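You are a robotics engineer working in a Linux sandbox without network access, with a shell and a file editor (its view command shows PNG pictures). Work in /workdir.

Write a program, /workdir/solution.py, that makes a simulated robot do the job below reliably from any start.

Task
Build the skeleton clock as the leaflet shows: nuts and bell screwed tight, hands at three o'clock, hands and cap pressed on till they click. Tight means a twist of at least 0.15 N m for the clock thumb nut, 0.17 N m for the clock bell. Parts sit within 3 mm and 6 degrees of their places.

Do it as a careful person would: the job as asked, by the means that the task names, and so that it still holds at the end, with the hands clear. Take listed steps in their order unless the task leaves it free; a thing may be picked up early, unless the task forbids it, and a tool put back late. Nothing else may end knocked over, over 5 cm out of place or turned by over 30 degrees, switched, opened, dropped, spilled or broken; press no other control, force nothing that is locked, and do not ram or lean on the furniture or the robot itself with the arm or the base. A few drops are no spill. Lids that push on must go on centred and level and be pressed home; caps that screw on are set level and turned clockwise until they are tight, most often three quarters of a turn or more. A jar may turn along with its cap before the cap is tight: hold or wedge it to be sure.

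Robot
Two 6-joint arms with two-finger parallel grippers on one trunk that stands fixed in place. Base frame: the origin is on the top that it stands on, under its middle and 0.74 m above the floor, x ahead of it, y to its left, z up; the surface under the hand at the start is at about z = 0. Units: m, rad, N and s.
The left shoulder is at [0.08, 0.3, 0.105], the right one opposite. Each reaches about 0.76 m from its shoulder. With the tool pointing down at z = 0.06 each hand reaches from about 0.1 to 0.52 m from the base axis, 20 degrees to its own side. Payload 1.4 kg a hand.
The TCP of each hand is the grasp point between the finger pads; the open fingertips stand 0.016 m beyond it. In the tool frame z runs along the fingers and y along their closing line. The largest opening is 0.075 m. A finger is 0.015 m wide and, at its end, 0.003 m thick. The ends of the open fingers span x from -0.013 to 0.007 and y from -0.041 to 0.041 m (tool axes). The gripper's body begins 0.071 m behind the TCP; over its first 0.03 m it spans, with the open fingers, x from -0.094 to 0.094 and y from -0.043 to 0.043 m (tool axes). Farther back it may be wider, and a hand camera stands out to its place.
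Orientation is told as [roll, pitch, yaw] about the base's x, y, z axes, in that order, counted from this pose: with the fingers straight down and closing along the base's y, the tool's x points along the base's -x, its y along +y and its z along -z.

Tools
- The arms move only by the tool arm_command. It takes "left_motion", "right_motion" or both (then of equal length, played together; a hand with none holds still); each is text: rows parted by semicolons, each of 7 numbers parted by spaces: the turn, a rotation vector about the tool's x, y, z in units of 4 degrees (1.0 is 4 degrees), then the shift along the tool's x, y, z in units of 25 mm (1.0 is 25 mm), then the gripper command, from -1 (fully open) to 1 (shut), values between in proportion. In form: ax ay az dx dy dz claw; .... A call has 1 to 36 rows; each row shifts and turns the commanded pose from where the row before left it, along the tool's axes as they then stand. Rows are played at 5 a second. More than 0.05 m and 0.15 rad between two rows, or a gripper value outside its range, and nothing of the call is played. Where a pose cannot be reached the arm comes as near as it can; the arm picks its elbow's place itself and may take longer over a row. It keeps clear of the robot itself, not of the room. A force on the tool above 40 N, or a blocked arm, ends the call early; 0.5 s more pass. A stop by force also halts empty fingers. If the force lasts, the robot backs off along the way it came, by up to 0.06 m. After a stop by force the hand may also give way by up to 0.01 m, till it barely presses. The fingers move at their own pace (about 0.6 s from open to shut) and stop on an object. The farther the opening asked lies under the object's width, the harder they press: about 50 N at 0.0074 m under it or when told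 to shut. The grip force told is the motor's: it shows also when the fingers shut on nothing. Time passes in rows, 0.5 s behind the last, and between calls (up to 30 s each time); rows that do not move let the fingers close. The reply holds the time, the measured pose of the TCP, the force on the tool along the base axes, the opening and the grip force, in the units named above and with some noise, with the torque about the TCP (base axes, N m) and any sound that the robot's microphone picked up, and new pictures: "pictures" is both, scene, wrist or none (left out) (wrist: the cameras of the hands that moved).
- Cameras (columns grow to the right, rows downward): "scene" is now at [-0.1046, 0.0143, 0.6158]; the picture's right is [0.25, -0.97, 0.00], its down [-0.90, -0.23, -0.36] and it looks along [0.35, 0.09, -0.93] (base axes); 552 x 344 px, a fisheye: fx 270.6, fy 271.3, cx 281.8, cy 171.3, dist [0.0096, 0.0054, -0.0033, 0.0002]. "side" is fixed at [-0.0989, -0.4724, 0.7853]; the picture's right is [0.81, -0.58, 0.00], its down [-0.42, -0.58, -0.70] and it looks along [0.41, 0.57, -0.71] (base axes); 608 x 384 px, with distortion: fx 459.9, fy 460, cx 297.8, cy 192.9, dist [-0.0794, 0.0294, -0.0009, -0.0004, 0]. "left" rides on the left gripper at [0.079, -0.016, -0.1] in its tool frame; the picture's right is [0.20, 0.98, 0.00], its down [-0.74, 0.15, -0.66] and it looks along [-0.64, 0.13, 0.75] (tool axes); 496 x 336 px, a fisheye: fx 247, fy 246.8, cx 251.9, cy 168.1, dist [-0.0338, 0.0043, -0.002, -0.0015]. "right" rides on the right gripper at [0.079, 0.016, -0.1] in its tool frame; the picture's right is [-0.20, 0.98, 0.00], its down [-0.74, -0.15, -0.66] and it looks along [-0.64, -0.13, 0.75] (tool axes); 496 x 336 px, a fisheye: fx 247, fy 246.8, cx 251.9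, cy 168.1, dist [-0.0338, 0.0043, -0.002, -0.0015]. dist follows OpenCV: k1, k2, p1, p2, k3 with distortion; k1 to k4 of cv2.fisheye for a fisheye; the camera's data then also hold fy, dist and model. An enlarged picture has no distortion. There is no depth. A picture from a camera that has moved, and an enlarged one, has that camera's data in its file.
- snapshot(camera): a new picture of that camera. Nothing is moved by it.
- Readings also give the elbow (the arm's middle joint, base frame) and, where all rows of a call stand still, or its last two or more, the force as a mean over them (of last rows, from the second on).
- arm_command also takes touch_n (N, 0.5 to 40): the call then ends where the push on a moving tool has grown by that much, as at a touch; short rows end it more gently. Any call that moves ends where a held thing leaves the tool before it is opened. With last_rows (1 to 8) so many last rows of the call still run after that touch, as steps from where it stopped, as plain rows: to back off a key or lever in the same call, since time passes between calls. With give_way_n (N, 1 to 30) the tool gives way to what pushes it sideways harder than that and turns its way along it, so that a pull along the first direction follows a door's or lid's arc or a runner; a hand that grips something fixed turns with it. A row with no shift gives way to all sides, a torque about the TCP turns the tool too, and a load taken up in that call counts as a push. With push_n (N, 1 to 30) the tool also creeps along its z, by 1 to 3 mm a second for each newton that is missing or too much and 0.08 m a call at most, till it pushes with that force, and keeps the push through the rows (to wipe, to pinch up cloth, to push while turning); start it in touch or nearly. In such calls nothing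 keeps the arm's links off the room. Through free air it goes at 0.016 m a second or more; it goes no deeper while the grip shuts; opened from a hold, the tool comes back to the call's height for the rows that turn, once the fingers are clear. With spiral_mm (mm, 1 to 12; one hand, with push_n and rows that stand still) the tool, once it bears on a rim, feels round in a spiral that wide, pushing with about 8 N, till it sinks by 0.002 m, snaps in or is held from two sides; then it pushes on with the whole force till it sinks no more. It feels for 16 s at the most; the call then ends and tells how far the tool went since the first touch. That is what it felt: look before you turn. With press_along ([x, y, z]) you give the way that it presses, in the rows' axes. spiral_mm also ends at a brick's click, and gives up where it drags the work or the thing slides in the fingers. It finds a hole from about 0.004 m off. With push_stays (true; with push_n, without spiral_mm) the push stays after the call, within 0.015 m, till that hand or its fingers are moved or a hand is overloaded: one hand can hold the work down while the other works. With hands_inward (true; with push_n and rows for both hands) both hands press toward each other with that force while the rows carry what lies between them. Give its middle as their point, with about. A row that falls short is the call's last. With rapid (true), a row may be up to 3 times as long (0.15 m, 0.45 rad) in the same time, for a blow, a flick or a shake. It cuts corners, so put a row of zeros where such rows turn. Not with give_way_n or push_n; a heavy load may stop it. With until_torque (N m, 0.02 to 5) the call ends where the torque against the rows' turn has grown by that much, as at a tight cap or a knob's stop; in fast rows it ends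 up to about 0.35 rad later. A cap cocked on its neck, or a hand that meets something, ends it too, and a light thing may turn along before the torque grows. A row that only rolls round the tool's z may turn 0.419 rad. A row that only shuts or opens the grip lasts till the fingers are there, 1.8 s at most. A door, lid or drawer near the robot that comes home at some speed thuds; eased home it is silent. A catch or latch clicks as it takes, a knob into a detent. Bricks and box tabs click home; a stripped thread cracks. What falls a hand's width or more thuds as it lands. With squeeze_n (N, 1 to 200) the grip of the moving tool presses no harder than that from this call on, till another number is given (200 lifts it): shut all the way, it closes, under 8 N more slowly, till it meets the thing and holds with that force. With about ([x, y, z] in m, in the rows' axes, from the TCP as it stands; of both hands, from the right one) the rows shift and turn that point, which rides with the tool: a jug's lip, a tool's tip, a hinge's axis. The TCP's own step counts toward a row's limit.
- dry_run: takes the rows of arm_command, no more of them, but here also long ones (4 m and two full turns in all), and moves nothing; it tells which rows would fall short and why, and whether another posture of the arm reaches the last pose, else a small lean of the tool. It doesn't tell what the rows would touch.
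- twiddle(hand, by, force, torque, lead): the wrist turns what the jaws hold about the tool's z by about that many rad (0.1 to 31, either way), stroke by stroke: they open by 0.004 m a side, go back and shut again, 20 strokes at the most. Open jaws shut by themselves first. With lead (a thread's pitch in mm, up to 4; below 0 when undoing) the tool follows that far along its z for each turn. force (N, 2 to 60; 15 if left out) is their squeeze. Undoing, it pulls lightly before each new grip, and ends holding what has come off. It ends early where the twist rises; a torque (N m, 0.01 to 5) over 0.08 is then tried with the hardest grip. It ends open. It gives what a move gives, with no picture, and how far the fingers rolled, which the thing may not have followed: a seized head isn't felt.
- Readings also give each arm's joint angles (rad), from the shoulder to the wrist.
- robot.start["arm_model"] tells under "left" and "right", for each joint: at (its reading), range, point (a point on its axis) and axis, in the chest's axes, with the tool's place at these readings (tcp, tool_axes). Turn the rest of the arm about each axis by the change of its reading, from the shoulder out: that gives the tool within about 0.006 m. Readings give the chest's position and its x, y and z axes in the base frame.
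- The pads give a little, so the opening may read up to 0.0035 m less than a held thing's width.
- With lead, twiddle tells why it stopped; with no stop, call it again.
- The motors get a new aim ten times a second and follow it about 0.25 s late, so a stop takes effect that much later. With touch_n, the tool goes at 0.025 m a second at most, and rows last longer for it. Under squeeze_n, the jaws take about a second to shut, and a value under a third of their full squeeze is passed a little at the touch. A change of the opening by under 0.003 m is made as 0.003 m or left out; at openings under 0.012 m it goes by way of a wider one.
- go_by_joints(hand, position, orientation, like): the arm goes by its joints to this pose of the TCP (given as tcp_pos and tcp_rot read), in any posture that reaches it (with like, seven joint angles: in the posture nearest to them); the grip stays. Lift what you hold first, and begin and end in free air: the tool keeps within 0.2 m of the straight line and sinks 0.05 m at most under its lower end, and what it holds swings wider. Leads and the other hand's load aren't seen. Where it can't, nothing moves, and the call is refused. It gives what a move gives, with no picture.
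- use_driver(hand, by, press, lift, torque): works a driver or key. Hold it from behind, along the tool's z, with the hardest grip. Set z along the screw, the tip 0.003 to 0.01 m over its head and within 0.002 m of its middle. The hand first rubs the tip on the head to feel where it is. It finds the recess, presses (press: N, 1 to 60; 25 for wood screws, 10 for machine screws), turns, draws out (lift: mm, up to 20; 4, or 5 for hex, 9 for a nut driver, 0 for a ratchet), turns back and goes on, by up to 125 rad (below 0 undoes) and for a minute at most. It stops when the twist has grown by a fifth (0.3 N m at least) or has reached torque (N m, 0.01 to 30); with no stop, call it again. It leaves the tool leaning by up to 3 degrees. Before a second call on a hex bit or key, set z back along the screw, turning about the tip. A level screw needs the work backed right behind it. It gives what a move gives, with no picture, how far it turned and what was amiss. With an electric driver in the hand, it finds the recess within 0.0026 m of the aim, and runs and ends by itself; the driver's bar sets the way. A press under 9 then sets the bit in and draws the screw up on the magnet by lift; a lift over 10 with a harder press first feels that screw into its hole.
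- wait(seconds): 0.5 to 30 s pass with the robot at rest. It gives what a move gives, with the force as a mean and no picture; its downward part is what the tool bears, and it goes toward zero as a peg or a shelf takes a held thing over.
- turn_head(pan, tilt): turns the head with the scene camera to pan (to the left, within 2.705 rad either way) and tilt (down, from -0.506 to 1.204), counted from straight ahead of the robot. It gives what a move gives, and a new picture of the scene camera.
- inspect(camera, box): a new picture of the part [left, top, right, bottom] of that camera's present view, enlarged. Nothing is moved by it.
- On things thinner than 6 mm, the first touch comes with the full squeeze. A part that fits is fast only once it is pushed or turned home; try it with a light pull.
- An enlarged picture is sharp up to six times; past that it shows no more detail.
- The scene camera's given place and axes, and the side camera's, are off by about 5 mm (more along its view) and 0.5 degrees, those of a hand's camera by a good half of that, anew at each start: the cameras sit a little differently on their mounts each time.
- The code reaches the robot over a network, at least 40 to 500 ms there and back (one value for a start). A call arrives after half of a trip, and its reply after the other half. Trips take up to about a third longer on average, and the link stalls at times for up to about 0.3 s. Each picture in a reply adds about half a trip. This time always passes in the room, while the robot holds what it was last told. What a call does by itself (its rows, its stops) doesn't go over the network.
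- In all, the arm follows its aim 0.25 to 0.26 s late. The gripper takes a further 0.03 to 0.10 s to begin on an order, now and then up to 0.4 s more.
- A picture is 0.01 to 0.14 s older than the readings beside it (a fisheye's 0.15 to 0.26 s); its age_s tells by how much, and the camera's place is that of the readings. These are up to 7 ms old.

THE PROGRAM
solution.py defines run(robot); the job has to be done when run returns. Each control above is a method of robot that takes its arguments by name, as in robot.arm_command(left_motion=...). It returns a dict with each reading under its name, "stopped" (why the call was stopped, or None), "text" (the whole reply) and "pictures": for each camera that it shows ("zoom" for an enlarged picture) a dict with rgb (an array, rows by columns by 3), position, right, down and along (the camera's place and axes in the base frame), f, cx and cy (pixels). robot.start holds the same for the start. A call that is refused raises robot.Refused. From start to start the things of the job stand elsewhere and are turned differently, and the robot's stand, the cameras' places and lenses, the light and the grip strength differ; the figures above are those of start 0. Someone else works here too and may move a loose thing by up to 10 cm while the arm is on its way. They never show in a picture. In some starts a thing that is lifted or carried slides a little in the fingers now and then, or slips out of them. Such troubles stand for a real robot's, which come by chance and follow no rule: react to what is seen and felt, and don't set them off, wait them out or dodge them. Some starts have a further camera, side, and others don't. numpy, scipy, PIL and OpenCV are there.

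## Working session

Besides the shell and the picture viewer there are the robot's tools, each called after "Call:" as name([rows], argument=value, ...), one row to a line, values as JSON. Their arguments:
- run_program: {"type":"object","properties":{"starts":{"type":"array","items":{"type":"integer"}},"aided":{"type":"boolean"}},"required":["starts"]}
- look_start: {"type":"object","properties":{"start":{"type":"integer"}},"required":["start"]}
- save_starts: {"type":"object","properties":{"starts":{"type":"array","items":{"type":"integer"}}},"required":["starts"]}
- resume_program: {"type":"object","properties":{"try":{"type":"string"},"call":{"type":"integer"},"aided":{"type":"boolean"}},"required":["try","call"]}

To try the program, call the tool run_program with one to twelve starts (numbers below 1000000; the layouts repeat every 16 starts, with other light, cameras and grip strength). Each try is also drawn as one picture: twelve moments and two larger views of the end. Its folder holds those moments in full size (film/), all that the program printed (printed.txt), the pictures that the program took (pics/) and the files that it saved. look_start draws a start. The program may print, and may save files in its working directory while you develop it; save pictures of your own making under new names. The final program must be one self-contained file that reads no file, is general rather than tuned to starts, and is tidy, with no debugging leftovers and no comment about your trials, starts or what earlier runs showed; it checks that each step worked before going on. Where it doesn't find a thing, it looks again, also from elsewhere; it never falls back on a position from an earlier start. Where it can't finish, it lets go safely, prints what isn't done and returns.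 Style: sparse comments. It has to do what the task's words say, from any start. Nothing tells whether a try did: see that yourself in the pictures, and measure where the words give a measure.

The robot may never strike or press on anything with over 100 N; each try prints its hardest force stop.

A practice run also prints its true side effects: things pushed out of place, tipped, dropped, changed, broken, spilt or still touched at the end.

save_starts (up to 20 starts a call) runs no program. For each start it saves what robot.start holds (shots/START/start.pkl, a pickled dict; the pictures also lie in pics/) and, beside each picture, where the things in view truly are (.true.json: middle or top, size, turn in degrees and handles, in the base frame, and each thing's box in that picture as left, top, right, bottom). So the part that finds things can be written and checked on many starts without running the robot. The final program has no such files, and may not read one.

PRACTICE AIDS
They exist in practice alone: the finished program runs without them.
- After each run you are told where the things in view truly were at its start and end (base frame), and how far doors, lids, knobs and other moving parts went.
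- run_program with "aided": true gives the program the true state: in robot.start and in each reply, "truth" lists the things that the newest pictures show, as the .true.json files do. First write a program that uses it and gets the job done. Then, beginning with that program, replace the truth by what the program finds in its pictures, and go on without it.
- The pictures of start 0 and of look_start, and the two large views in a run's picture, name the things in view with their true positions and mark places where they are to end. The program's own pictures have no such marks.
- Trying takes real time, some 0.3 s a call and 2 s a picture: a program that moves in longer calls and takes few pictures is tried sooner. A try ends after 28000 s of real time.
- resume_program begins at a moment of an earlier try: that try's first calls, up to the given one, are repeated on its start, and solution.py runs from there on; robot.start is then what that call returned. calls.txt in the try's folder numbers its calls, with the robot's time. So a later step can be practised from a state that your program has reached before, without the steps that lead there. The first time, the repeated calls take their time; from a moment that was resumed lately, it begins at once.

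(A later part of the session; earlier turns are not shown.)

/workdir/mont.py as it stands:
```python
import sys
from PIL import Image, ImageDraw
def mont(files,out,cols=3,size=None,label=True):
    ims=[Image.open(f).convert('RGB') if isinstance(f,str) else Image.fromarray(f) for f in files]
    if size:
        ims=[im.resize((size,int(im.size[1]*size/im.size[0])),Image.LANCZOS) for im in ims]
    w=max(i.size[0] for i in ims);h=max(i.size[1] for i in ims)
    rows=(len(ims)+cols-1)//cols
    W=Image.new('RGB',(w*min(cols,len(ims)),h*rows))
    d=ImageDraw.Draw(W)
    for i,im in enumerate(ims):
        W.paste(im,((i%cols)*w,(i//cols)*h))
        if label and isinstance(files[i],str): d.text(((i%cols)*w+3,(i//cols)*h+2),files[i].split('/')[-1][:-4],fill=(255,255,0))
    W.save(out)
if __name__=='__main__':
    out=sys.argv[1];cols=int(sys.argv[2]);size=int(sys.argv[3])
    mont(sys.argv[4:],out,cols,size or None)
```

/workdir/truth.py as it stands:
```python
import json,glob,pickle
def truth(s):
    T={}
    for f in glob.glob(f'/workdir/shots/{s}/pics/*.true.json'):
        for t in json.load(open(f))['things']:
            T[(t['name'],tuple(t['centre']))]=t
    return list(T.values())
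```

```bash
cd /workdir; cat > kin.py <<'E'
import numpy as np
from scipy.spatial.transform import Rotation as Rot
DOWN=np.diag([-1.,1.,-1.])
def rv(v): return Rot.from_rotvec(v).as_matrix()
def logR(R): return Rot.from_matrix(R).as_rotvec()
def rpy(r): return Rot.from_euler('xyz',r).as_matrix()@DOWN
def T(R,p):
    M=np.eye(4);M[:3,:3]=R;M[:3,3]=p;return M
J=[0,1,3,4,5,6]
class Kin:
    def __init__(s,m,chest):
        s.at=np.array(m['at'])[J];s.rng=np.array(m['range'])[J]
        s.pt=np.array(m['point'])[J]+chest;a=np.array(m['axis'])[J];s.ax=a/np.linalg.norm(a,axis=1)[:,None]
        u,_,v=np.linalg.svd(np.array(m['tool_axes']).T);s.T0=T(u@v,np.array(m['tcp'])+chest)
    def fk(s,q,full=False):
        M=np.eye(4);P=[];A=[]
        for i in range(6):
            P.append(M[:3,:3]@s.pt[i]+M[:3,3]);A.append(M[:3,:3]@s.ax[i])
            R=rv(s.ax[i]*(q[i]-s.at[i]));M=M@T(R,s.pt[i]-R@s.pt[i])
        M=M@s.T0
        if full: return M,np.array(P),np.array(A)
        return M
    def ik(s,G,q):
        q=np.array(q,float)
        for _ in range(60):
            M,P,A=s.fk(q,True)
            e=np.r_[G[:3,3]-M[:3,3],0.2*logR(G[:3,:3]@M[:3,:3].T)]
            if np.linalg.norm(e)<1e-5:break
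            Jm=np.vstack([np.cross(A,M[:3,3]-P).T,0.2*A.T])
            d=np.linalg.solve(Jm.T@Jm+1e-5*np.eye(6),Jm.T@e)
            q=np.clip(q+d*min(1,0.4/np.abs(d).max()),s.rng[:,0],s.rng[:,1])
        return q,np.linalg.norm(e)
E
python3 -c "
import pickle,numpy as np
from kin import *
np.set_printoptions(precision=3,suppress=True,linewidth=200)
st=pickle.load(open('shots/0/start.pkl','rb'))
k=Kin(st['arm_model']['left'],np.array(st['chest position']))
print(k.T0, rpy(st['left_tcp_rot']))
for r in np.arange(0.08,0.62,0.03):
    ok=[]
    for z in np.arange(0,0.25,0.005):
        q,e=k.ik(T(DOWN,[0.06+r,0.3,z]),k.at)
        if e<1e-4: ok.append(z)
    print(round(r,2),(min(ok),max(ok)) if ok else None, k.ik(T(DOWN,[0.06+r,0.3,0.03]),k.at)[0])
"
cat > solution.py <<'E'
import numpy as np, os, sys, time
def run(robot):
    print(os.getcwd(), os.listdir('.'), os.cpu_count())
    try:
        import kin
        print('kin ok')
    except Exception as e: print(e)
    def show(r,tag):
        print(tag,r['t'],r['stopped'],r['left_tcp_pos'],r['left_tcp_rot'],r['left_contact_force'],r['left_joint angles'],round(time.time()-t0,1))
    t0=time.time()
    show(robot.start,'start')
    def mv(rows,**k):
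        r=robot.arm_command(left_motion='; '.join(' '.join('%.4f'%v for v in row) for row in rows),**k);return r
    r=mv([[0,0,0,0,0,0,-1]]);show(r,'still');print(r['text'])
    for i in range(3):
        r=mv([[0,0,0,0,0,0,-1]]);show(r,'still')
    r=mv([[0,0,0,1,0,0,-1]]*2);show(r,'-x 50')
    r=mv([[0,0,0,0,0,0,-1]]);show(r,'still')
    r=robot.wait(seconds=2);show(r,'wait')
    for i in range(12):
        r=mv([[0,0,0,0.04,0,0,-1]]);show(r,'-x 1')
    for i in range(12):
        r=mv([[0,0,0,-0.04,0,0,-1]]);show(r,'+x 1')
    for i in range(12):
        r=mv([[0,0,0,0,0.04,0,-1]]);show(r,'+y 1')
    for i in range(12):
        r=mv([[0,0,0,0,-0.04,0,-1]]);show(r,'-y 1')
    for i in range(10):
        r=mv([[0,0,0,0,0,0.04,-1]]);show(r,'-z 1')
    for i in range(10):
        r=mv([[0,0,0,0,0,-0.04,-1]]);show(r,'+z 1')
    r=mv([[0,0,0,0,0,0,-1]]*36);show(r,'still36')
    r=robot.snapshot(camera='left');print(time.time()-t0,r.keys())
    r=robot.inspect(camera='left',box=[200,100,280,180]);print(time.time()-t0,r.keys())
    r=robot.inspect(camera='left',box=[200,100,280,180]);print(time.time()-t0,r.keys())
E
```

```text
[[-1.    -0.007  0.007  0.399]
 [-0.007  1.    -0.008  0.297]
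 [-0.007 -0.008 -1.     0.117]
 [ 0.     0.     0.     1.   ]] [[-1.    -0.007  0.007]
 [-0.007  1.    -0.007]
 [-0.007 -0.007 -1.   ]]
0.08 (np.float64(0.0), np.float64(0.135)) [ 0.001 -0.565  2.606  1.1    1.571  0.001]
0.11 (np.float64(0.0), np.float64(0.15)) [ 0.001 -0.414  2.533  1.023  1.571  0.001]
0.14 (np.float64(0.0), np.float64(0.165)) [ 0.001 -0.276  2.446  0.972  1.571  0.001]
0.17 (np.float64(0.0), np.float64(0.17)) [ 0.    -0.149  2.349  0.942  1.571  0.   ]
0.2 (np.float64(0.0), np.float64(0.17500000000000002)) [ 0.    -0.03   2.243  0.929  1.571  0.   ]
0.23 (np.float64(0.0), np.float64(0.17500000000000002)) [0.    0.082 2.127 0.933 1.571 0.   ]
0.26 (np.float64(0.0), np.float64(0.17500000000000002)) [0.    0.191 2.002 0.949 1.571 0.   ]
0.29 (np.float64(0.0), np.float64(0.17)) [0.    0.298 1.866 0.978 1.571 0.   ]
0.32 (np.float64(0.0), np.float64(0.16)) [0.    0.405 1.717 1.019 1.571 0.   ]
0.35 (np.float64(0.0), np.float64(0.145)) [0.    0.516 1.553 1.073 1.571 0.   ]
0.38 (np.float64(0.0), np.float64(0.125)) [0.    0.634 1.366 1.142 1.571 0.   ]
0.41 (np.float64(0.0), np.float64(0.1)) [0.    0.766 1.143 1.232 1.571 0.   ]
0.44 (np.float64(0.0), np.float64(0.065)) [0.    0.932 0.847 1.363 1.571 0.   ]
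0.47 (np.float64(0.0), np.float64(0.005)) [0.    1.345 0.038 1.536 1.571 0.   ]
0.5 None [0.    1.101 0.565 1.35  1.571 0.   ]
0.53 None [0.    1.132 0.534 1.344 1.571 0.   ]
0.56 None [0.    1.146 0.534 1.338 1.571 0.   ]
0.59 None [0.    1.159 0.534 1.335 1.571 0.   ]
0.62 None [0.    1.17  0.534 1.334 1.571 0.   ]
```

Call:
run_program(starts=[0])

```text
start 0: the program ran to its end; ended at 97 s after 79 calls; force stops 0; side effects: none; picture: runs/004_start0/film.png
truly, at the start (base frame, m): spring barrel middle [0.433, 0.533, 0.008], turned -98.0 degrees; large brass wheel middle [0.451, 0.261, 0.017], turned -78.0 degrees; copper wheel middle [0.313, 0.51, 0.019], turned 5.0 degrees; steel escape wheel middle [0.487, 0.342, 0.021], turned 39.0 degrees; blue anchor middle [0.357, 0.374, 0.031], turned -57.0 degrees; clock pillar middle [0.568, 0.379, 0.022], turned -91.0 degrees; clock pillar middle [0.123, 0.189, 0.022], turned -168.0 degrees; clock pillar middle [0.301, 0.44, 0.032], turned 16.0 degrees; clock pillar middle [0.325, 0.243, 0.022], turned 53.0 degrees; front plate middle [0.399, -0.049, 0.014], turned -88.0 degrees; enamel clock face middle [0.44, -0.238, 0.015], turned -83.0 degrees; clock thumb nut middle [0.234, -0.008, 0.007], turned -46.0 degrees; clock thumb nut middle [0.255, -0.058, 0.007], turned -97.0 degrees; clock thumb nut middle [0.149, -0.14, 0.007], turned 91.0 degrees; clock thumb nut middle [0.196, -0.174, 0.007], turned 27.0 degrees; short hour hand middle [0.217, -0.106, 0.005], turned -90.0 degrees
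truly, at the end (base frame, m): spring barrel middle [0.433, 0.533, 0.008], turned -98.0 degrees; large brass wheel middle [0.451, 0.261, 0.017], turned -78.0 degrees; copper wheel middle [0.313, 0.51, 0.019], turned 5.0 degrees; steel escape wheel middle [0.487, 0.342, 0.021], turned 39.0 degrees; blue anchor middle [0.357, 0.374, 0.031], turned -57.0 degrees; clock pillar middle [0.568, 0.379, 0.022], turned -91.0 degrees; clock pillar middle [0.123, 0.189, 0.022], turned -168.0 degrees; clock pillar middle [0.301, 0.44, 0.032], turned 16.0 degrees; clock pillar middle [0.325, 0.243, 0.022], turned 53.0 degrees; front plate middle [0.399, -0.049, 0.014], turned -88.0 degrees; enamel clock face middle [0.44, -0.238, 0.015], turned -83.0 degrees; clock thumb nut middle [0.234, -0.008, 0.007], turned -46.0 degrees; clock thumb nut middle [0.255, -0.058, 0.007], turned -97.0 degrees; clock thumb nut middle [0.149, -0.14, 0.007], turned 91.0 degrees; clock thumb nut middle [0.196, -0.174, 0.007], turned 27.0 degrees; short hour hand middle [0.217, -0.106, 0.005], turned -90.0 degrees
.6] [0.005, 0.227, 0.0, 1.62, 1.292, 1.562, 0.007] 33.9
-z 1 71.2 None [0.3478, 0.2969, 0.1118] [-0.009, -0.002, 0.002] [2.4, 0.3, 1.4] [0.005, 0.225, 0.0, 1.625, 1.288, 1.564, 0.007] 34.5
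-z 1 72.3 None [0.3489, 0.2967, 0.1111] [-0.009, -0.005, 0.002] [-1.9, 0.6, 1.2] [0.005, 0.227, 0.0, 1.625, 1.283, 1.564, 0.007] 35.0
-z 1 73.5 None [0.3491, 0.2971, 0.1107] [-0.008, -0.006, 0.004] [1.2, 0.9, 2.9] [0.003, 0.227, 0.0, 1.627, 1.281, 1.564, 0.007] 35.6
-z 1 74.7 None [0.3486, 0.2969, 0.1085] [-0.007, -0.005, 0.001] [1.6, 0.3, 1.7] [0.005, 0.227, 0.0, 1.637, 1.274, 1.564, 0.007] 36.5
-z 1 75.8 None [0.3487, 0.2972, 0.1081] [-0.009, -0.005, 0.003] [0.9, 0.8, 2.1] [0.003, 0.227, 0.0, 1.639, 1.271, 1.564, 0.007] 37.0
+z 1 77.0 None [0.3487, 0.2968, 0.1082] [-0.009, -0.005, 0.001] [-5.3, 0.5, -1.9] [0.005, 0.227, 0.0, 1.637, 1.272, 1.564, 0.007] 37.5
+z 1 78.2 None [0.3487, 0.2973, 0.1083] [-0.007, -0.005, 0.003] [-3.3, 0.2, -1.5] [0.003, 0.227, 0.0, 1.637, 1.272, 1.564, 0.007] 38.0
+z 1 79.3 None [0.3495, 0.297, 0.1092] [-0.009, -0.009, 0.002] [-5.6, 0.6, -2.9] [0.005, 0.227, 0.0, 1.632, 1.272, 1.564, 0.007] 38.5
+z 1 80.4 None [0.3503, 0.2971, 0.1102] [-0.009, -0.012, 0.004] [-5.0, 0.4, -1.7] [0.005, 0.227, 0.0, 1.628, 1.274, 1.564, 0.007] 39.4
+z 1 81.5 None [0.3506, 0.2972, 0.1107] [-0.009, -0.011, 0.004] [-3.9, -0.1, -3.2] [0.005, 0.227, 0.0, 1.627, 1.278, 1.564, 0.007] 39.8
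+z 1 82.7 None [0.3498, 0.2969, 0.1119] [-0.009, -0.011, 0.004] [-3.4, 0.4, -2.2] [0.005, 0.227, 0.0, 1.621, 1.283, 1.564, 0.007] 40.3
+z 1 83.8 None [0.3496, 0.2969, 0.1121] [-0.009, -0.009, 0.004] [-3.3, -0.3, -3.0] [0.005, 0.227, 0.0, 1.621, 1.285, 1.564, 0.007] 40.8
+z 1 85.0 None [0.3495, 0.2972, 0.113] [-0.009, -0.007, 0.004] [-2.1, 0.9, -3.1] [0.005, 0.227, 0.0, 1.618, 1.29, 1.564, 0.007] 41.3
+z 1 86.1 None [0.3496, 0.2972, 0.1141] [-0.009, -0.009, 0.004] [-2.9, 0.2, -2.6] [0.003, 0.227, 0.0, 1.613, 1.293, 1.564, 0.007] 42.1
+z 1 87.2 None [0.3495, 0.2966, 0.1153] [-0.009, -0.009, 0.002] [-2.0, 1.2, -2.8] [0.007, 0.227, 0.0, 1.609, 1.297, 1.564, 0.007] 42.6
still36 95.4 None [0.3499, 0.2965, 0.1157] [-0.009, -0.009, 0.002] [-0.3, -0.2, -2.0] [0.007, 0.227, 0.0, 1.607, 1.297, 1.564, 0.009] 45.6
46.63651967048645 dict_keys(['stopped', 'text', 'taken', 'pictures'])
47.32032299041748 dict_keys(['stopped', 'text', '5.94 times; it has an f, cx and cy of its own', 'pictures'])
48.04176115989685 dict_keys(['stopped', 'text', '5.94 times; it has an f, cx and cy of its own', 'pictures'])
```

```bash
cd /workdir; head -85 runs/004_start0/printed.txt | cut -c1-170
```

```text
/workdir/runs/004_start0 ['.link', 'solution.py', 'printed.txt', 'pics'] 2
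No module named 'kin'
start 0.0 None [0.399, 0.2966, 0.1168] [-0.007, -0.007, 0.007] [-1.4, -0.5, -1.1] [0.005, 0.428, 0.0, 1.333, 1.372, 1.564, 0.012] 0.0
still 1.0 None [0.3991, 0.2965, 0.1169] [-0.009, -0.007, 0.007] [0.0, 0.3, -1.0] [0.005, 0.428, 0.0, 1.333, 1.372, 1.564, 0.012] 0.4
t: 1.0
left_tcp_pos: [0.3991, 0.2965, 0.1169]
left_tcp_rot: [-0.009, -0.007, 0.007]
left_contact_force: [0.0, 0.3, -1.0]
left_mean force: [-0.8, -0.34, -0.39]
left_wrist_torque: [0.0, 0.01, 0.03]
left_finger_gap: 0.075
left_grasp_force: 0.1
left_joint angles: [0.005, 0.428, 0.0, 1.333, 1.372, 1.564, 0.012]
left_elbow: [0.19, 0.2989, 0.3451]
right_tcp_pos: [0.3892, -0.2192, 0.1308]
right_tcp_rot: [0.007, -0.005, 0.009]
right_contact_force: [-0.4, 0.5, -0.1]
right_mean force: [-0.06, 0.01, 0.13]
right_wrist_torque: [0.02, 0.05, -0.05]
right_finger_gap: 0.075
right_grasp_force: 0.0
right_joint angles: [0.211, 0.428, 0.0, 1.279, 1.428, 1.564, 0.202]
right_elbow: [0.1869, -0.2731, 0.345]
left joints allow a turn about the tool's z of: [2.094, -2.094]
chest position: [-0.0001, 0.0001, 0.1049]
chest axes: [[1.0, 0.0, 0.0], [0.0, 1.0, 0.0], [0.0, 0.0, 1.0]]
head pan, tilt: [0.251, 1.201]
still 2.1 None [0.3991, 0.2965, 0.1169] [-0.009, -0.007, 0.007] [-0.8, -0.1, -1.3] [0.005, 0.428, 0.0, 1.333, 1.372, 1.564, 0.012] 0.9
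still 3.2 None [0.3991, 0.2965, 0.1169] [-0.009, -0.007, 0.007] [-0.4, -0.1, 0.4] [0.005, 0.428, 0.0, 1.333, 1.372, 1.564, 0.012] 1.4
still 4.3 None [0.3991, 0.2965, 0.1169] [-0.009, -0.007, 0.007] [-0.5, -0.8, 0.0] [0.005, 0.428, 0.0, 1.333, 1.372, 1.564, 0.012] 1.9
-x 50 5.7 None [0.3454, 0.2968, 0.1156] [-0.007, 0.012, 0.007] [4.7, -0.1, 1.5] [0.005, 0.229, 0.0, 1.607, 1.316, 1.564, 0.012] 2.5
still 6.8 None [0.3474, 0.297, 0.1149] [-0.007, 0.0, 0.007] [7.1, -0.5, 1.9] [0.005, 0.227, 0.0, 1.613, 1.302, 1.564, 0.012] 3.3
wait 9.8 None [0.3473, 0.297, 0.1149] [-0.007, 0.0, 0.007] [6.9, 0.9, 1.1] [0.005, 0.225, 0.0, 1.614, 1.302, 1.564, 0.012] 4.4
-x 1 10.9 None [0.3472, 0.2971, 0.115] [-0.007, 0.0, 0.007] [3.0, 0.4, 0.0] [0.003, 0.225, 0.0, 1.613, 1.304, 1.564, 0.012] 4.9
-x 1 12.1 None [0.3466, 0.2969, 0.1154] [-0.007, 0.0, 0.007] [7.1, 0.2, 2.2] [0.005, 0.223, 0.0, 1.614, 1.304, 1.564, 0.012] 5.7
-x 1 13.2 None [0.3463, 0.2968, 0.1158] [-0.007, -0.002, 0.007] [7.9, 0.4, 1.8] [0.005, 0.222, 0.0, 1.616, 1.304, 1.564, 0.012] 6.2
-x 1 14.3 None [0.3443, 0.2966, 0.1155] [-0.007, 0.0, 0.005] [6.2, 0.6, 2.4] [0.005, 0.215, 0.0, 1.625, 1.302, 1.564, 0.012] 6.7
-x 1 15.4 None [0.3435, 0.2966, 0.1152] [-0.007, 0.002, 0.005] [6.4, 1.1, 2.2] [0.005, 0.213, 0.0, 1.628, 1.3, 1.564, 0.012] 7.1
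-x 1 16.6 None [0.3433, 0.2966, 0.1155] [-0.007, 0.0, 0.005] [7.2, -0.3, 1.7] [0.005, 0.209, 0.0, 1.63, 1.3, 1.564, 0.012] 7.6
-x 1 17.7 None [0.3419, 0.2964, 0.1159] [-0.007, 0.0, 0.005] [6.3, -0.6, 1.6] [0.007, 0.204, 0.0, 1.635, 1.3, 1.564, 0.012] 8.4
-x 1 18.8 None [0.3405, 0.2962, 0.1162] [-0.007, 0.0, 0.005] [7.3, -0.1, 1.6] [0.007, 0.199, 0.0, 1.641, 1.3, 1.564, 0.012] 8.8
-x 1 19.9 None [0.3394, 0.2963, 0.1159] [-0.007, 0.002, 0.005] [6.7, -0.1, 2.6] [0.007, 0.197, 0.0, 1.644, 1.3, 1.564, 0.012] 9.3
-x 1 21.1 None [0.3391, 0.2964, 0.1163] [-0.007, -0.002, 0.005] [6.9, 1.0, 2.2] [0.007, 0.194, 0.0, 1.646, 1.3, 1.564, 0.012] 9.8
-x 1 22.2 None [0.3378, 0.2963, 0.116] [-0.007, 0.0, 0.005] [6.5, 0.2, 2.0] [0.007, 0.188, 0.0, 1.655, 1.299, 1.564, 0.012] 10.3
-x 1 23.4 None [0.3369, 0.2964, 0.1156] [-0.007, 0.0, 0.005] [5.8, 0.0, 2.0] [0.007, 0.187, 0.0, 1.658, 1.297, 1.564, 0.012] 11.1
+x 1 24.5 None [0.337, 0.2967, 0.1156] [-0.007, 0.0, 0.005] [2.8, 0.4, -0.4] [0.005, 0.187, 0.0, 1.658, 1.297, 1.564, 0.012] 11.6
+x 1 25.6 None [0.3381, 0.2962, 0.1163] [-0.009, -0.002, 0.005] [-3.9, -1.1, -2.4] [0.007, 0.188, 0.0, 1.655, 1.297, 1.564, 0.012] 12.1
+x 1 26.7 None [0.339, 0.296, 0.1165] [-0.009, -0.005, 0.004] [-7.1, 0.7, -3.4] [0.009, 0.188, 0.0, 1.651, 1.297, 1.564, 0.012] 12.5
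+x 1 27.9 None [0.3401, 0.2966, 0.1169] [-0.009, -0.007, 0.007] [-6.1, 0.2, -3.0] [0.005, 0.192, 0.0, 1.646, 1.297, 1.564, 0.012] 13.0
+x 1 29.0 None [0.341, 0.2962, 0.117] [-0.009, -0.009, 0.005] [-6.0, 0.6, -2.6] [0.007, 0.194, 0.0, 1.642, 1.297, 1.564, 0.012] 13.8
+x 1 30.1 None [0.3423, 0.2963, 0.1172] [-0.009, -0.011, 0.005] [-6.1, -0.7, -2.9] [0.005, 0.197, 0.0, 1.637, 1.297, 1.564, 0.012] 14.3
+x 1 31.2 None [0.3432, 0.2969, 0.1166] [-0.009, -0.009, 0.007] [-6.6, 0.4, -3.0] [0.005, 0.202, 0.0, 1.634, 1.297, 1.564, 0.012] 14.8
+x 1 32.4 None [0.345, 0.2963, 0.1166] [-0.009, -0.01, 0.005] [-6.5, -0.3, -1.4] [0.007, 0.208, 0.0, 1.628, 1.297, 1.564, 0.012] 15.2
+x 1 33.6 None [0.3461, 0.2966, 0.1162] [-0.009, -0.011, 0.007] [-6.5, 0.8, -2.8] [0.005, 0.211, 0.0, 1.623, 1.297, 1.564, 0.012] 15.7
+x 1 34.7 None [0.3472, 0.2964, 0.1166] [-0.009, -0.012, 0.005] [-6.3, 0.1, -2.0] [0.005, 0.215, 0.0, 1.618, 1.297, 1.564, 0.012] 16.6
+x 1 35.9 None [0.3479, 0.2963, 0.1165] [-0.009, -0.012, 0.005] [-6.7, 0.0, -3.8] [0.005, 0.218, 0.0, 1.614, 1.297, 1.564, 0.012] 17.1
+x 1 37.0 None [0.3499, 0.2967, 0.1166] [-0.009, -0.012, 0.007] [-6.0, 0.3, -2.5] [0.005, 0.223, 0.0, 1.607, 1.299, 1.564, 0.012] 17.6
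+y 1 38.1 None [0.3499, 0.2967, 0.1167] [-0.009, -0.012, 0.007] [-6.5, -0.2, -2.2] [0.005, 0.223, 0.0, 1.607, 1.299, 1.564, 0.012] 18.1
+y 1 39.3 None [0.3502, 0.2972, 0.117] [-0.009, -0.012, 0.009] [-5.7, -0.2, -2.7] [0.003, 0.225, 0.0, 1.604, 1.3, 1.564, 0.012] 18.6
+y 1 40.5 None [0.3504, 0.2989, 0.1167] [-0.007, -0.012, 0.012] [-4.2, -0.6, -0.5] [-0.002, 0.225, 0.0, 1.604, 1.299, 1.564, 0.01] 19.4
+y 1 41.6 None [0.3508, 0.2993, 0.1168] [-0.007, -0.012, 0.014] [-7.0, -1.1, -2.3] [-0.003, 0.227, 0.0, 1.602, 1.3, 1.564, 0.01] 19.9
+y 1 42.7 None [0.3507, 0.3004, 0.117] [-0.007, -0.012, 0.014] [-1.7, -1.7, -0.3] [-0.007, 0.227, 0.0, 1.602, 1.3, 1.564, 0.007] 20.4
+y 1 43.8 None [0.3504, 0.3018, 0.1171] [-0.007, -0.012, 0.014] [-1.1, -0.9, -0.2] [-0.01, 0.227, 0.0, 1.602, 1.3, 1.564, 0.002] 20.8
+y 1 45.0 None [0.3504, 0.3029, 0.1164] [-0.007, -0.01, 0.012] [1.3, -2.1, 1.9] [-0.014, 0.227, 0.0, 1.604, 1.3, 1.564, -0.002] 21.3
+y 1 46.1 None [0.3504, 0.3034, 0.1164] [-0.007, -0.01, 0.012] [-6.2, -1.7, -3.5] [-0.016, 0.227, 0.0, 1.604, 1.3, 1.564, -0.003] 22.2
+y 1 47.3 None [0.3504, 0.3049, 0.1165] [-0.007, -0.01, 0.012] [-4.8, -0.4, -1.7] [-0.019, 0.227, 0.0, 1.604, 1.3, 1.564, -0.007] 22.7
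+y 1 48.5 None [0.3498, 0.3058, 0.1162] [-0.007, -0.01, 0.014] [2.1, -1.3, 2.3] [-0.023, 0.227, 0.0, 1.606, 1.3, 1.564, -0.009] 23.1
+y 1 49.6 None [0.3496, 0.3064, 0.1166] [-0.007, -0.01, 0.012] [-5.0, -0.5, -2.8] [-0.024, 0.227, 0.0, 1.604, 1.3, 1.564, -0.012] 23.6
+y 1 50.7 None [0.3501, 0.3076, 0.1163] [-0.007, -0.01, 0.014] [4.0, -0.5, 2.3] [-0.028, 0.227, 0.0, 1.604, 1.3, 1.564, -0.016] 24.1
-y 1 51.8 None [0.3501, 0.3071, 0.1163] [-0.007, -0.011, 0.012] [0.2, -0.7, 0.1] [-0.026, 0.227, 0.0, 1.604, 1.3, 1.564, -0.016] 24.9
-y 1 53.0 None [0.3499, 0.3067, 0.1165] [-0.007, -0.011, 0.011] [1.4, 0.1, 0.5] [-0.024, 0.227, 0.0, 1.604, 1.3, 1.564, -0.014] 25.4
-y 1 54.1 None [0.3499, 0.3058, 0.1165] [-0.007, -0.01, 0.009] [-1.6, 1.0, 0.0] [-0.023, 0.227, 0.0, 1.604, 1.3, 1.564, -0.014] 25.9
-y 1 55.3 None [0.3496, 0.3046, 0.1162] [-0.007, -0.008, 0.005] [5.3, 1.0, 2.3] [-0.019, 0.225, 0.0, 1.607, 1.3, 1.564, -0.014] 26.4
-y 1 56.4 None [0.3494, 0.3041, 0.116] [-0.007, -0.008, 0.004] [3.3, 1.6, 1.6] [-0.016, 0.227, 0.0, 1.607, 1.3, 1.564, -0.014] 26.9
-y 1 57.6 None [0.3494, 0.3032, 0.116] [-0.007, -0.009, 0.0] [3.8, 0.6, 1.5] [-0.012, 0.227, 0.0, 1.607, 1.3, 1.564, -0.012] 27.7
-y 1 58.7 None [0.3494, 0.3014, 0.1161] [-0.007, -0.009, 0.0] [1.6, 0.6, 0.4] [-0.007, 0.227, 0.0, 1.607, 1.3, 1.564, -0.007] 28.2
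-y 1 59.9 None [0.3493, 0.3006, 0.116] [-0.007, -0.009, 0.0] [3.1, 0.3, 2.0] [-0.005, 0.225, 0.0, 1.607, 1.3, 1.564, -0.005] 28.7
-y 1 61.0 None [0.3492, 0.3001, 0.1159] [-0.007, -0.009, 0.0] [4.3, 0.7, 0.6] [-0.003, 0.225, 0.0, 1.607, 1.3, 1.564, -0.003] 29.2
-y 1 62.1 None [0.3492, 0.2991, 0.1157] [-0.007, -0.009, 0.0] [3.0, 1.1, 1.5] [-0.002, 0.225, 0.0, 1.607, 1.3, 1.564, -0.002] 29.7
-y 1 63.2 None [0.3491, 0.2978, 0.1158] [-0.007, -0.007, 0.0] [2.5, 0.7, 1.4] [0.003, 0.225, 0.0, 1.609, 1.3, 1.564, 0.003] 30.5
-y 1 64.4 None [0.3489, 0.297, 0.1161] [-0.008, -0.007, 0.002] [0.8, 0.2, -0.2] [0.005, 0.225, 0.0, 1.607, 1.3, 1.564, 0.005] 31.0
-z 1 65.5 None [0.349, 0.2973, 0.116] [-0.008, -0.007, 0.002] [-1.1, -0.1, -0.8] [0.003, 0.225, 0.0, 1.607, 1.3, 1.564, 0.005] 31.5
-z 1 66.7 None [0.3482, 0.2973, 0.1148] [-0.007, -0.005, 0.002] [3.5, 0.1, 2.3] [0.005, 0.225, 0.0, 1.613, 1.299, 1.564, 0.007] 32.0
-z 1 67.8 None [0.3478, 0.2971, 0.1141] [-0.009, -0.002, 0.002] [3.6, 0.9, 2.4] [0.005, 0.225, 0.0, 1.616, 1.297, 1.564, 0.007] 32.6
-z 1 68.9 None [0.3482, 0.2969, 0.1138] [-0.009, -0.003, 0.002] [2.0, 0.7, 1.7] [0.005, 0.225, 0.0, 1.616, 1.295, 1.564, 0.007] 33.4
```

```bash
cd /workdir
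cat > lab.py <<'E'
import numpy as np, cv2, pickle, time
from kin import *
np.set_printoptions(precision=4,suppress=True,linewidth=200)
def project(p,P):
    d=np.atleast_2d(P)-p['position']
    c=d@np.array([p['right'],p['down'],p['along']]).T
    if p.get('model')=='fisheye':
        r=np.hypot(c[:,0],c[:,1])+1e-12; th=np.arctan2(r,c[:,2]); k=p['dist']
        td=th*(1+k[0]*th**2+k[1]*th**4+k[2]*th**6+k[3]*th**8)
        u=np.c_[p['cx']+p['f']*td*c[:,0]/r,p['cy']+p['fy']*td*c[:,1]/r]
    else:
        u=np.c_[p['cx']+p['f']*c[:,0]/c[:,2],p['cy']+p['f']*c[:,1]/c[:,2]]
    return u[0] if np.ndim(P)==1 else u
def pose(p,yaw=0,lean=0,az=None):
    R=rv([0,0,yaw])@DOWN
    if lean: R=rv(np.array([np.sin(az),-np.cos(az),0])*lean)@R
    return T(R,p)
class Lab:
    def __init__(s,robot):
        s.robot=robot;s.r=robot.start;s.log=[];s.n=0
        st=pickle.load(open('/workdir/shots/0/start.pkl','rb'))
        s.st0=st
        s.kin={h:Kin(st['arm_model'][h],np.array(st['chest position'])) for h in('left','right')}
        s.claw={h:(1-2*s.r[h+'_finger_gap']/0.075 if s.r[h+'_grasp_force']<3 else 1) for h in('left','right')}
        s.claw={h:float(np.clip(v,-1,1)) for h,v in s.claw.items()}
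    def tcp(s,h): return T(rpy(s.r[h+'_tcp_rot']),s.r[h+'_tcp_pos'])
    def show(s,h,tag=''):
        r=s.r;print(tag,r['t'],r['stopped'],r[h+'_tcp_pos'],r[h+'_tcp_rot'],'F',r.get(h+'_mean force',r[h+'_contact_force']),'M',r[h+'_wrist_torque'],r[h+'_finger_gap'],r[h+'_grasp_force'])
        ex=[l for l in r['text'].split('\n') if not l.startswith(('t:','left_','right_','chest','head','left joints','right joints'))]
        if ex: print('    ',ex)
    def send(s,h,rows,**k):
        s.r=s.robot.arm_command(**{h+'_motion':'; '.join(' '.join('%.4f'%v for v in row) for row in rows)},**k);return s.r
    def rows(s,h,A,Gs,step=0.03,turn=0.12):
        out=[]
        for G in Gs:
            w=logR(A[:3,:3].T@G[:3,:3]);d=G[:3,3]-A[:3,3]
            n=int(max(1,np.ceil(np.linalg.norm(d)/step),np.ceil(np.linalg.norm(w)/turn)))
            for i in range(n):
                R=A[:3,:3]@rv(w*i/n)
                out.append(list(np.degrees(w/n)/4)+list(R.T@d/n/0.025)+[s.claw[h]])
            A=G
        return out
    def go(s,h,*Gs,step=0.03,fix=0,still=1,**k):
        rows=s.rows(h,s.tcp(h),Gs,step)+[[0]*6+[s.claw[h]]]*still
        for i in range(0,len(rows),36): s.send(h,rows[i:i+36],**k)
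        for i in range(fix): s.go(h,Gs[-1])
        return s.r
    def rel(s,h,d,step=0.03,still=1,**k):
        A=s.tcp(h);G=A.copy();G[:3,3]+=d;return s.go(h,G,step=step,still=still,**k)
    def grip(s,h,gap,**k):
        s.claw[h]=float(np.clip(1-2*gap/0.075,-1,1));return s.send(h,[[0]*6+[s.claw[h]]]*3,**k)
    def keep(s,p,tag):
        s.log.append(dict(tag=tag,pic=p,r={k:v for k,v in s.r.items() if k!='pictures'}));return p
    def snap(s,c,tag=''):
        return s.keep(s.robot.snapshot(camera=c)['pictures'][c],tag)
    def zoom(s,c,u,half,tag=''):
        W,H={'scene':(552,344)}.get(c,(496,336))
        u=[min(max(u[0],half),W-half),min(max(u[1],half),H-half)]
        return s.keep(s.robot.inspect(camera=c,box=[int(u[0]-half),int(u[1]-half),int(u[0]+half),int(u[1]+half)])['pictures']['zoom'],tag)
    def cam(s,h):
        p=s.st0['pictures'][h];A=T(rpy(s.st0[h+'_tcp_rot']),s.st0[h+'_tcp_pos']);M=s.tcp(h)@np.linalg.inv(A)
        q=dict(s.robot.start['pictures'][h]) if h in s.robot.start.get('pictures',{}) else dict(p)
        q['position']=M[:3,:3]@p['position']+M[:3,3]
        for k in('right','down','along'):q[k]=M[:3,:3]@p[k]
        return q
    def zat(s,h,P,half,tag=''):
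        return s.zoom(h,project(s.cam(h),np.array(P,float)),half,tag)
    def save(s): pickle.dump(s.log,open('log.pkl','wb'))
E
cat > solution.py <<'E'
import sys; sys.path.insert(0,'/workdir')
from lab import *
def run(robot):
    L=Lab(robot);h='left'
    L.go(h,pose([0.3,0.3,0.16]))
    for (x,y,z,yaw) in [(0.33,0.14,0.16,0),(0.30,0.14,0.16,-0.6),(0.33,0.16,0.16,-1.57),(0.33,0.14,0.16,0.8),(0.38,0.14,0.14,0),(0.27,0.14,0.14,0)]:
        L.go(h,pose([x,y,z],yaw),fix=1);L.show(h)
        L.snap(h)
        L.zat(h,[0.35,0.135,0.04],110)
    L.go(h,pose([0.25,0.3,0.16]))
    r=robot.turn_head(pan=0.2,tilt=1.0);L.r=r
    p=L.keep(r['pictures']['scene'],'scene')
    L.zoom('scene',project(p,np.array([0.35,0.135,0.03])),50)
    L.zoom('scene',project(p,np.array([0.25,0.3,0.22])),60)
    L.save()
E
```

```text
(no output)
```

Call:
run_program(starts=[0])

```text
start 0: the program ran to its end; ended at 40 s after 29 calls; force stops 0; side effects: none; picture: runs/005_start0/film.png
truly, at the start (base frame, m): spring barrel middle [0.433, 0.533, 0.008], turned -98.0 degrees; large brass wheel middle [0.451, 0.261, 0.017], turned -78.0 degrees; copper wheel middle [0.313, 0.51, 0.019], turned 5.0 degrees; steel escape wheel middle [0.487, 0.342, 0.021], turned 39.0 degrees; blue anchor middle [0.357, 0.374, 0.031], turned -57.0 degrees; clock pillar middle [0.568, 0.379, 0.022], turned -91.0 degrees; clock pillar middle [0.123, 0.189, 0.022], turned -168.0 degrees; clock pillar middle [0.301, 0.44, 0.032], turned 16.0 degrees; clock pillar middle [0.325, 0.243, 0.022], turned 53.0 degrees; front plate middle [0.399, -0.049, 0.014], turned -88.0 degrees; enamel clock face middle [0.44, -0.238, 0.015], turned -83.0 degrees; clock thumb nut middle [0.234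, -0.008, 0.007], turned -46.0 degrees; clock thumb nut middle [0.255, -0.058, 0.007], turned -97.0 degrees; clock thumb nut middle [0.149, -0.14, 0.007], turned 91.0 degrees; clock thumb nut middle [0.196, -0.174, 0.007], turned 27.0 degrees; short hour hand middle [0.217, -0.106, 0.005], turned -90.0 degrees
truly, at the end (base frame, m): spring barrel middle [0.433, 0.533, 0.008], turned -98.0 degrees; large brass wheel middle [0.451, 0.261, 0.017], turned -78.0 degrees; copper wheel middle [0.313, 0.51, 0.019], turned 5.0 degrees; steel escape wheel middle [0.487, 0.342, 0.021], turned 39.0 degrees; blue anchor middle [0.357, 0.374, 0.031], turned -57.0 degrees; clock pillar middle [0.568, 0.379, 0.022], turned -91.0 degrees; clock pillar middle [0.123, 0.189, 0.022], turned -168.0 degrees; clock pillar middle [0.301, 0.44, 0.032], turned 16.0 degrees; clock pillar middle [0.325, 0.243, 0.022], turned 53.0 degrees; front plate middle [0.399, -0.049, 0.014], turned -88.0 degrees; enamel clock face middle [0.44, -0.238, 0.015], turned -83.0 degrees; clock thumb nut middle [0.234, -0.008, 0.007], turned -46.0 degrees; clock thumb nut middle [0.255, -0.058, 0.007], turned -97.0 degrees; clock thumb nut middle [0.149, -0.14, 0.007], turned 91.0 degrees; clock thumb nut middle [0.196, -0.174, 0.007], turned 27.0 degrees; short hour hand middle [0.217, -0.106, 0.005], turned -90.0 degrees
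 5.5 None [0.3297, 0.141, 0.1604] [-0.002, 0.0, -0.004] F [-6.1, 1.9, -2.2] M [-0.08, 0.01, -0.05] 0.075 0.2
 10.2 None [0.2996, 0.1401, 0.1606] [0.005, -0.004, -0.602] F [6.8, -3.5, 3.5] M [0.0, 0.04, 0.07] 0.075 0.0
 15.8 None [0.3309, 0.1605, 0.1602] [0.002, 0.002, -1.574] F [-1.3, -0.6, -3.0] M [0.04, -0.05, 0.05] 0.075 0.1
 23.6 None [0.33, 0.1396, 0.1595] [0.0, 0.002, 0.803] F [6.2, -3.3, 2.6] M [0.02, 0.08, -0.03] 0.075 0.0
 28.8 None [0.3794, 0.1397, 0.139] [-0.002, 0.0, -0.005] F [2.2, -1.3, 1.9] M [-0.01, -0.05, 0.06] 0.075 0.1
 33.3 None [0.2688, 0.1384, 0.1408] [-0.002, 0.002, 0.004] F [5.2, -2.7, 2.6] M [0.02, 0.08, -0.02] 0.075 0.1
```

```bash
cd /workdir; P=runs/005_start0/pics; ls $P | grep png | tr '\n' ' '; python3 mont.py v/a.png 3 0 $(ls $P/*zoom.png | head -6); python3 mont.py v/b.png 3 0 $(ls $P/*zoom.png | tail -2) $(ls $P/*left.png | head -2 | tail -1)
```

```text
000_left.png 000_right.png 000_scene.png 000_side.png 005_left.png 006_zoom.png 009_left.png 011_zoom.png 015_left.png 016_zoom.png 020_left.png 021_zoom.png 025_left.png 026_zoom.png 030_left.png 031_zoom.png 033_scene.png 034_zoom.png 035_zoom.png 
```

View /workdir/v/a.png

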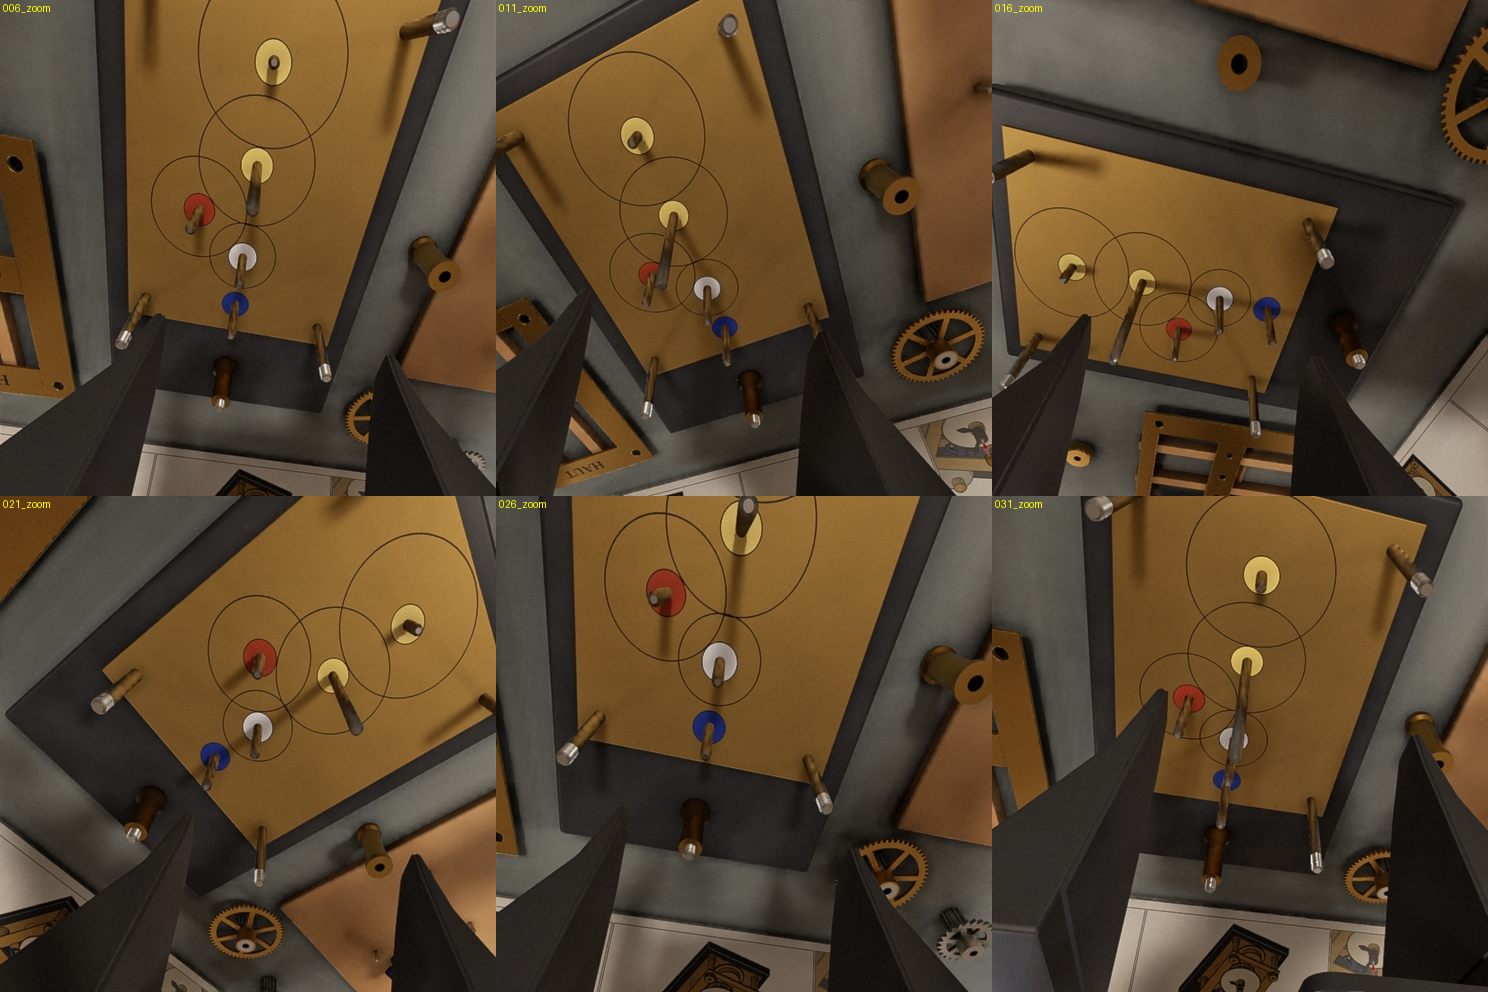

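View /workdir/v/b.png

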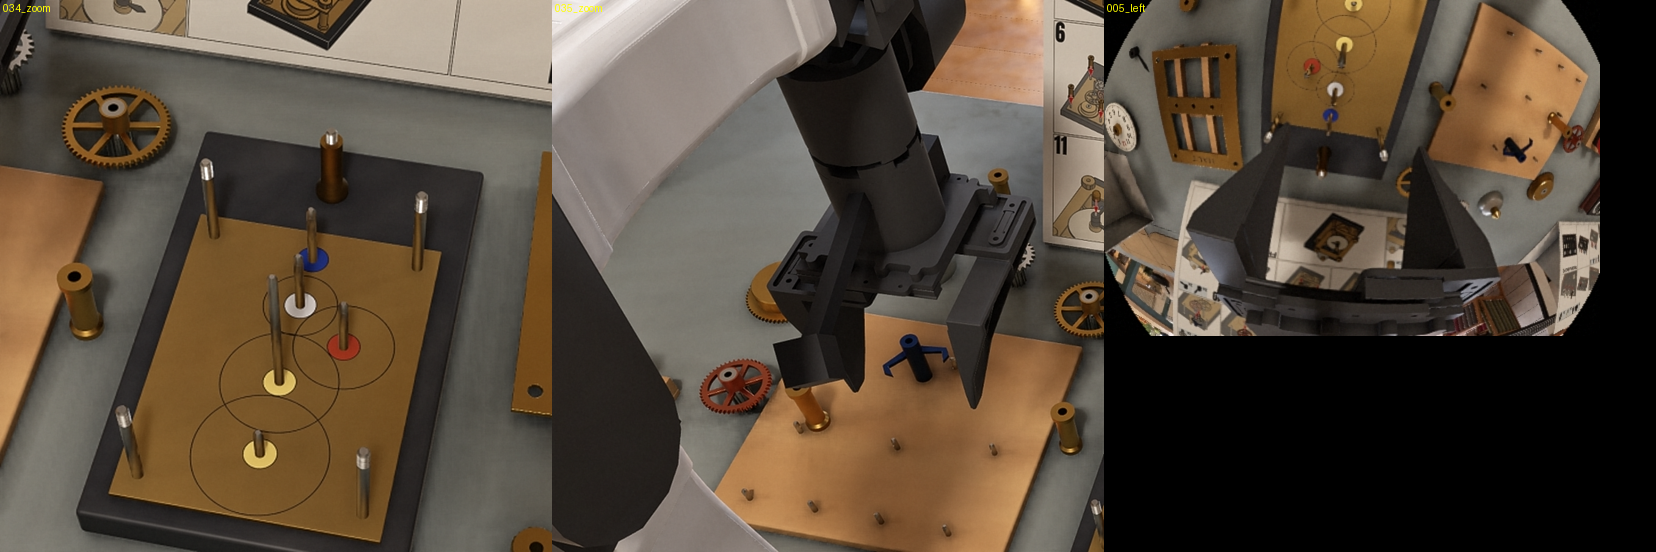

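```bash
cd /workdir; cat > ba1.py <<'E'
from lab import *
from scipy.optimize import least_squares
log=pickle.load(open('runs/005_start0/log.pkl','rb'))
Z=[e for e in log if 'model' not in e['pic']]
obs=[
 dict(b=(273,61),c=(257,165),r=(199,209),w=(242,257),a=(235,303),Pur=(128,315),Pul=(320,345),Sdl=(452,18),Sur=(121,342),Sul=(325,377),bell=(221,404),bt=(274,62),Kur=(113,370),Kul=(322,411)),
 dict(b=(141,135),c=(178,215),r=(156,274),w=(211,288),a=(229,326),Pdl=(246,-1),Pul=(333,316),Sdl=(232,26),Sur=(152,412),bell=(259,422),Kur=(175,432)),
 dict(b=(79,267),c=(149,281),r=(187,329),w=(227,298),a=(275,308),Pdl=(11,126),Pul=(346,209),Pur=(272,393),Sul=(335,262),Sur=(264,432),bell=(367,363),ct=(122,360),rt=(184,359),wt=(227,331),at=(281,342),bt=(73,279),Kul=(463,203)),
 dict(b=(408,128),c=(333,180),r=(259,161),w=(257,230),a=(215,260),Pur=(102,174),Sur=(98,208),Sul=(259,383),bell=(131,340),ct=(357,235),bt=(417,134),Kur=(6,218),rt=(257,178),wt=(255,258),at=(205,290)),
 dict(c=(245,31),r=(170,97),w=(223,166),a=(213,231),Sur=(68,259),Sul=(330,310),bell=(193,357),ct=(253,10),rt=(157,103),wt=(222,185),at=(210,258),Kur=(65,336),Kul=(311,375)),
 dict(b=(269,78),c=(255,165),r=(197,202),w=(242,243),a=(235,284),Pdl=(435,28),Sdr=(102,15),Sdl=(435,95),Sul=(325,372),bell=(218,391),ct=(229,329),bt=(268,95),Kdl=(470,5)),
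 dict(b=(259,454),c=(279,381),r=(343,347),w=(300,305),a=(312,260),Pdl=(109,492),Pdr=(380,541),Pur=(441,251),Pul=(201,214),Sdl=(123,409),Sdr=(363,451),Sur=(422,195),Sul=(206,161),bt=(259,432),ct=(273,277),rt=(344,302),wt=(298,256),at=(311,209),bell=(332,132),Kul=(206,131),Kur=(484,172),Kdl=(77,513))]
names=sorted({k for o in obs for k in o})
def moved(p,x):
    q=dict(p);R=rv(x[:3]);q['position']=p['position']+x[3:]
    for k in('right','down','along'):q[k]=R@p[k]
    return q
def res(x):
    P=x[:3*len(names)].reshape(-1,3);X=x[3*len(names):].reshape(-1,6);r=[]
    for i,o in enumerate(obs):
        q=moved(Z[i]['pic'],X[i])
        r+=list((project(q,np.array([P[names.index(k)] for k in o]))-np.array(list(o.values()))).ravel())
        r+=list(X[i]/([0.05]*3+[0.01]*3 if i<6 else [0.005]*3+[0.003]*3))
    return np.array(r)
x0=np.r_[np.tile([0.35,0.14,0.03],len(names)),np.zeros(42)]
s=least_squares(res,x0,loss='soft_l1')
P=s.x[:3*len(names)].reshape(-1,3);X=s.x[3*len(names):].reshape(-1,6)
print(np.sqrt(np.mean(s.fun**2)))
print(np.c_[np.degrees(X[:,:3]),X[:,3:]*1000].round(2))
D=dict(zip(names,P))
pl=np.array([D[k] for k in 'b c r w a Pur Pul Pdl'.split()]);n=np.linalg.svd(pl-pl.mean(0))[2][2];n*=np.sign(n[2])
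u=D['a']-D['b'];u-=n*(u@n);u/=np.linalg.norm(u);R=np.array([u,np.cross(n,u),n]).T
print(D['c'],n,u)
for k in names: print(k,((D[k]-D['c'])@R*1000).round(1))
pickle.dump((X,T(R,D['c'])),open('ba1.pkl','wb'))
E
python3 ba1.py
```

```text
3.719379855119068
[[ 0.84  2.4   0.77  0.4  -2.27  2.89]
 [ 1.95  3.62  0.93  4.04 -2.83  7.88]
 [ 2.02  2.56  0.94  2.19 -0.87  2.01]
 [ 0.45  3.41  0.61  4.1  -2.39  0.7 ]
 [ 0.83  3.41  0.98  6.48 -1.18  4.  ]
 [ 1.04  1.85  0.59 -0.53  0.38 -2.7 ]
 [-0.04  0.03  0.03 -1.51  0.83 -1.24]]
[0.2936 0.1261 0.0211] [0.0141 0.016  0.9998] [ 0.9999  0.0059 -0.0142]
Kdl [-88.2  80.2  -7.8]
Kul [165.3  81.8  -4.4]
Kur [165.  -80.8  -6.5]
Pdl [-77.4  66.5  -0.9]
Pdr [-83.4 -67.1   7.1]
Pul [101.6  66.2  -0.7]
Pur [100.3 -67.   -0.6]
Sdl [-66.9  53.9  59.7]
Sdr [-67.3 -54.9  55.9]
Sul [86.1 54.2 58.9]
Sur [ 86.3 -57.3  55.7]
a [81.3 -0.1 -0.6]
at [80.5 -0.9 40.9]
b [-43.4  -0.1  -0.4]
bell [132.3  -1.3  44.2]
bt [-42.6  -0.2  18.4]
c [0. 0. 0.]
ct [-0.  -1.6 88. ]
r [ 28.3 -27.9  -1.5]
rt [ 28.1 -28.4  36.3]
w [50.  -0.3 -0.7]
wt [49.3 -0.7 40.9]
```

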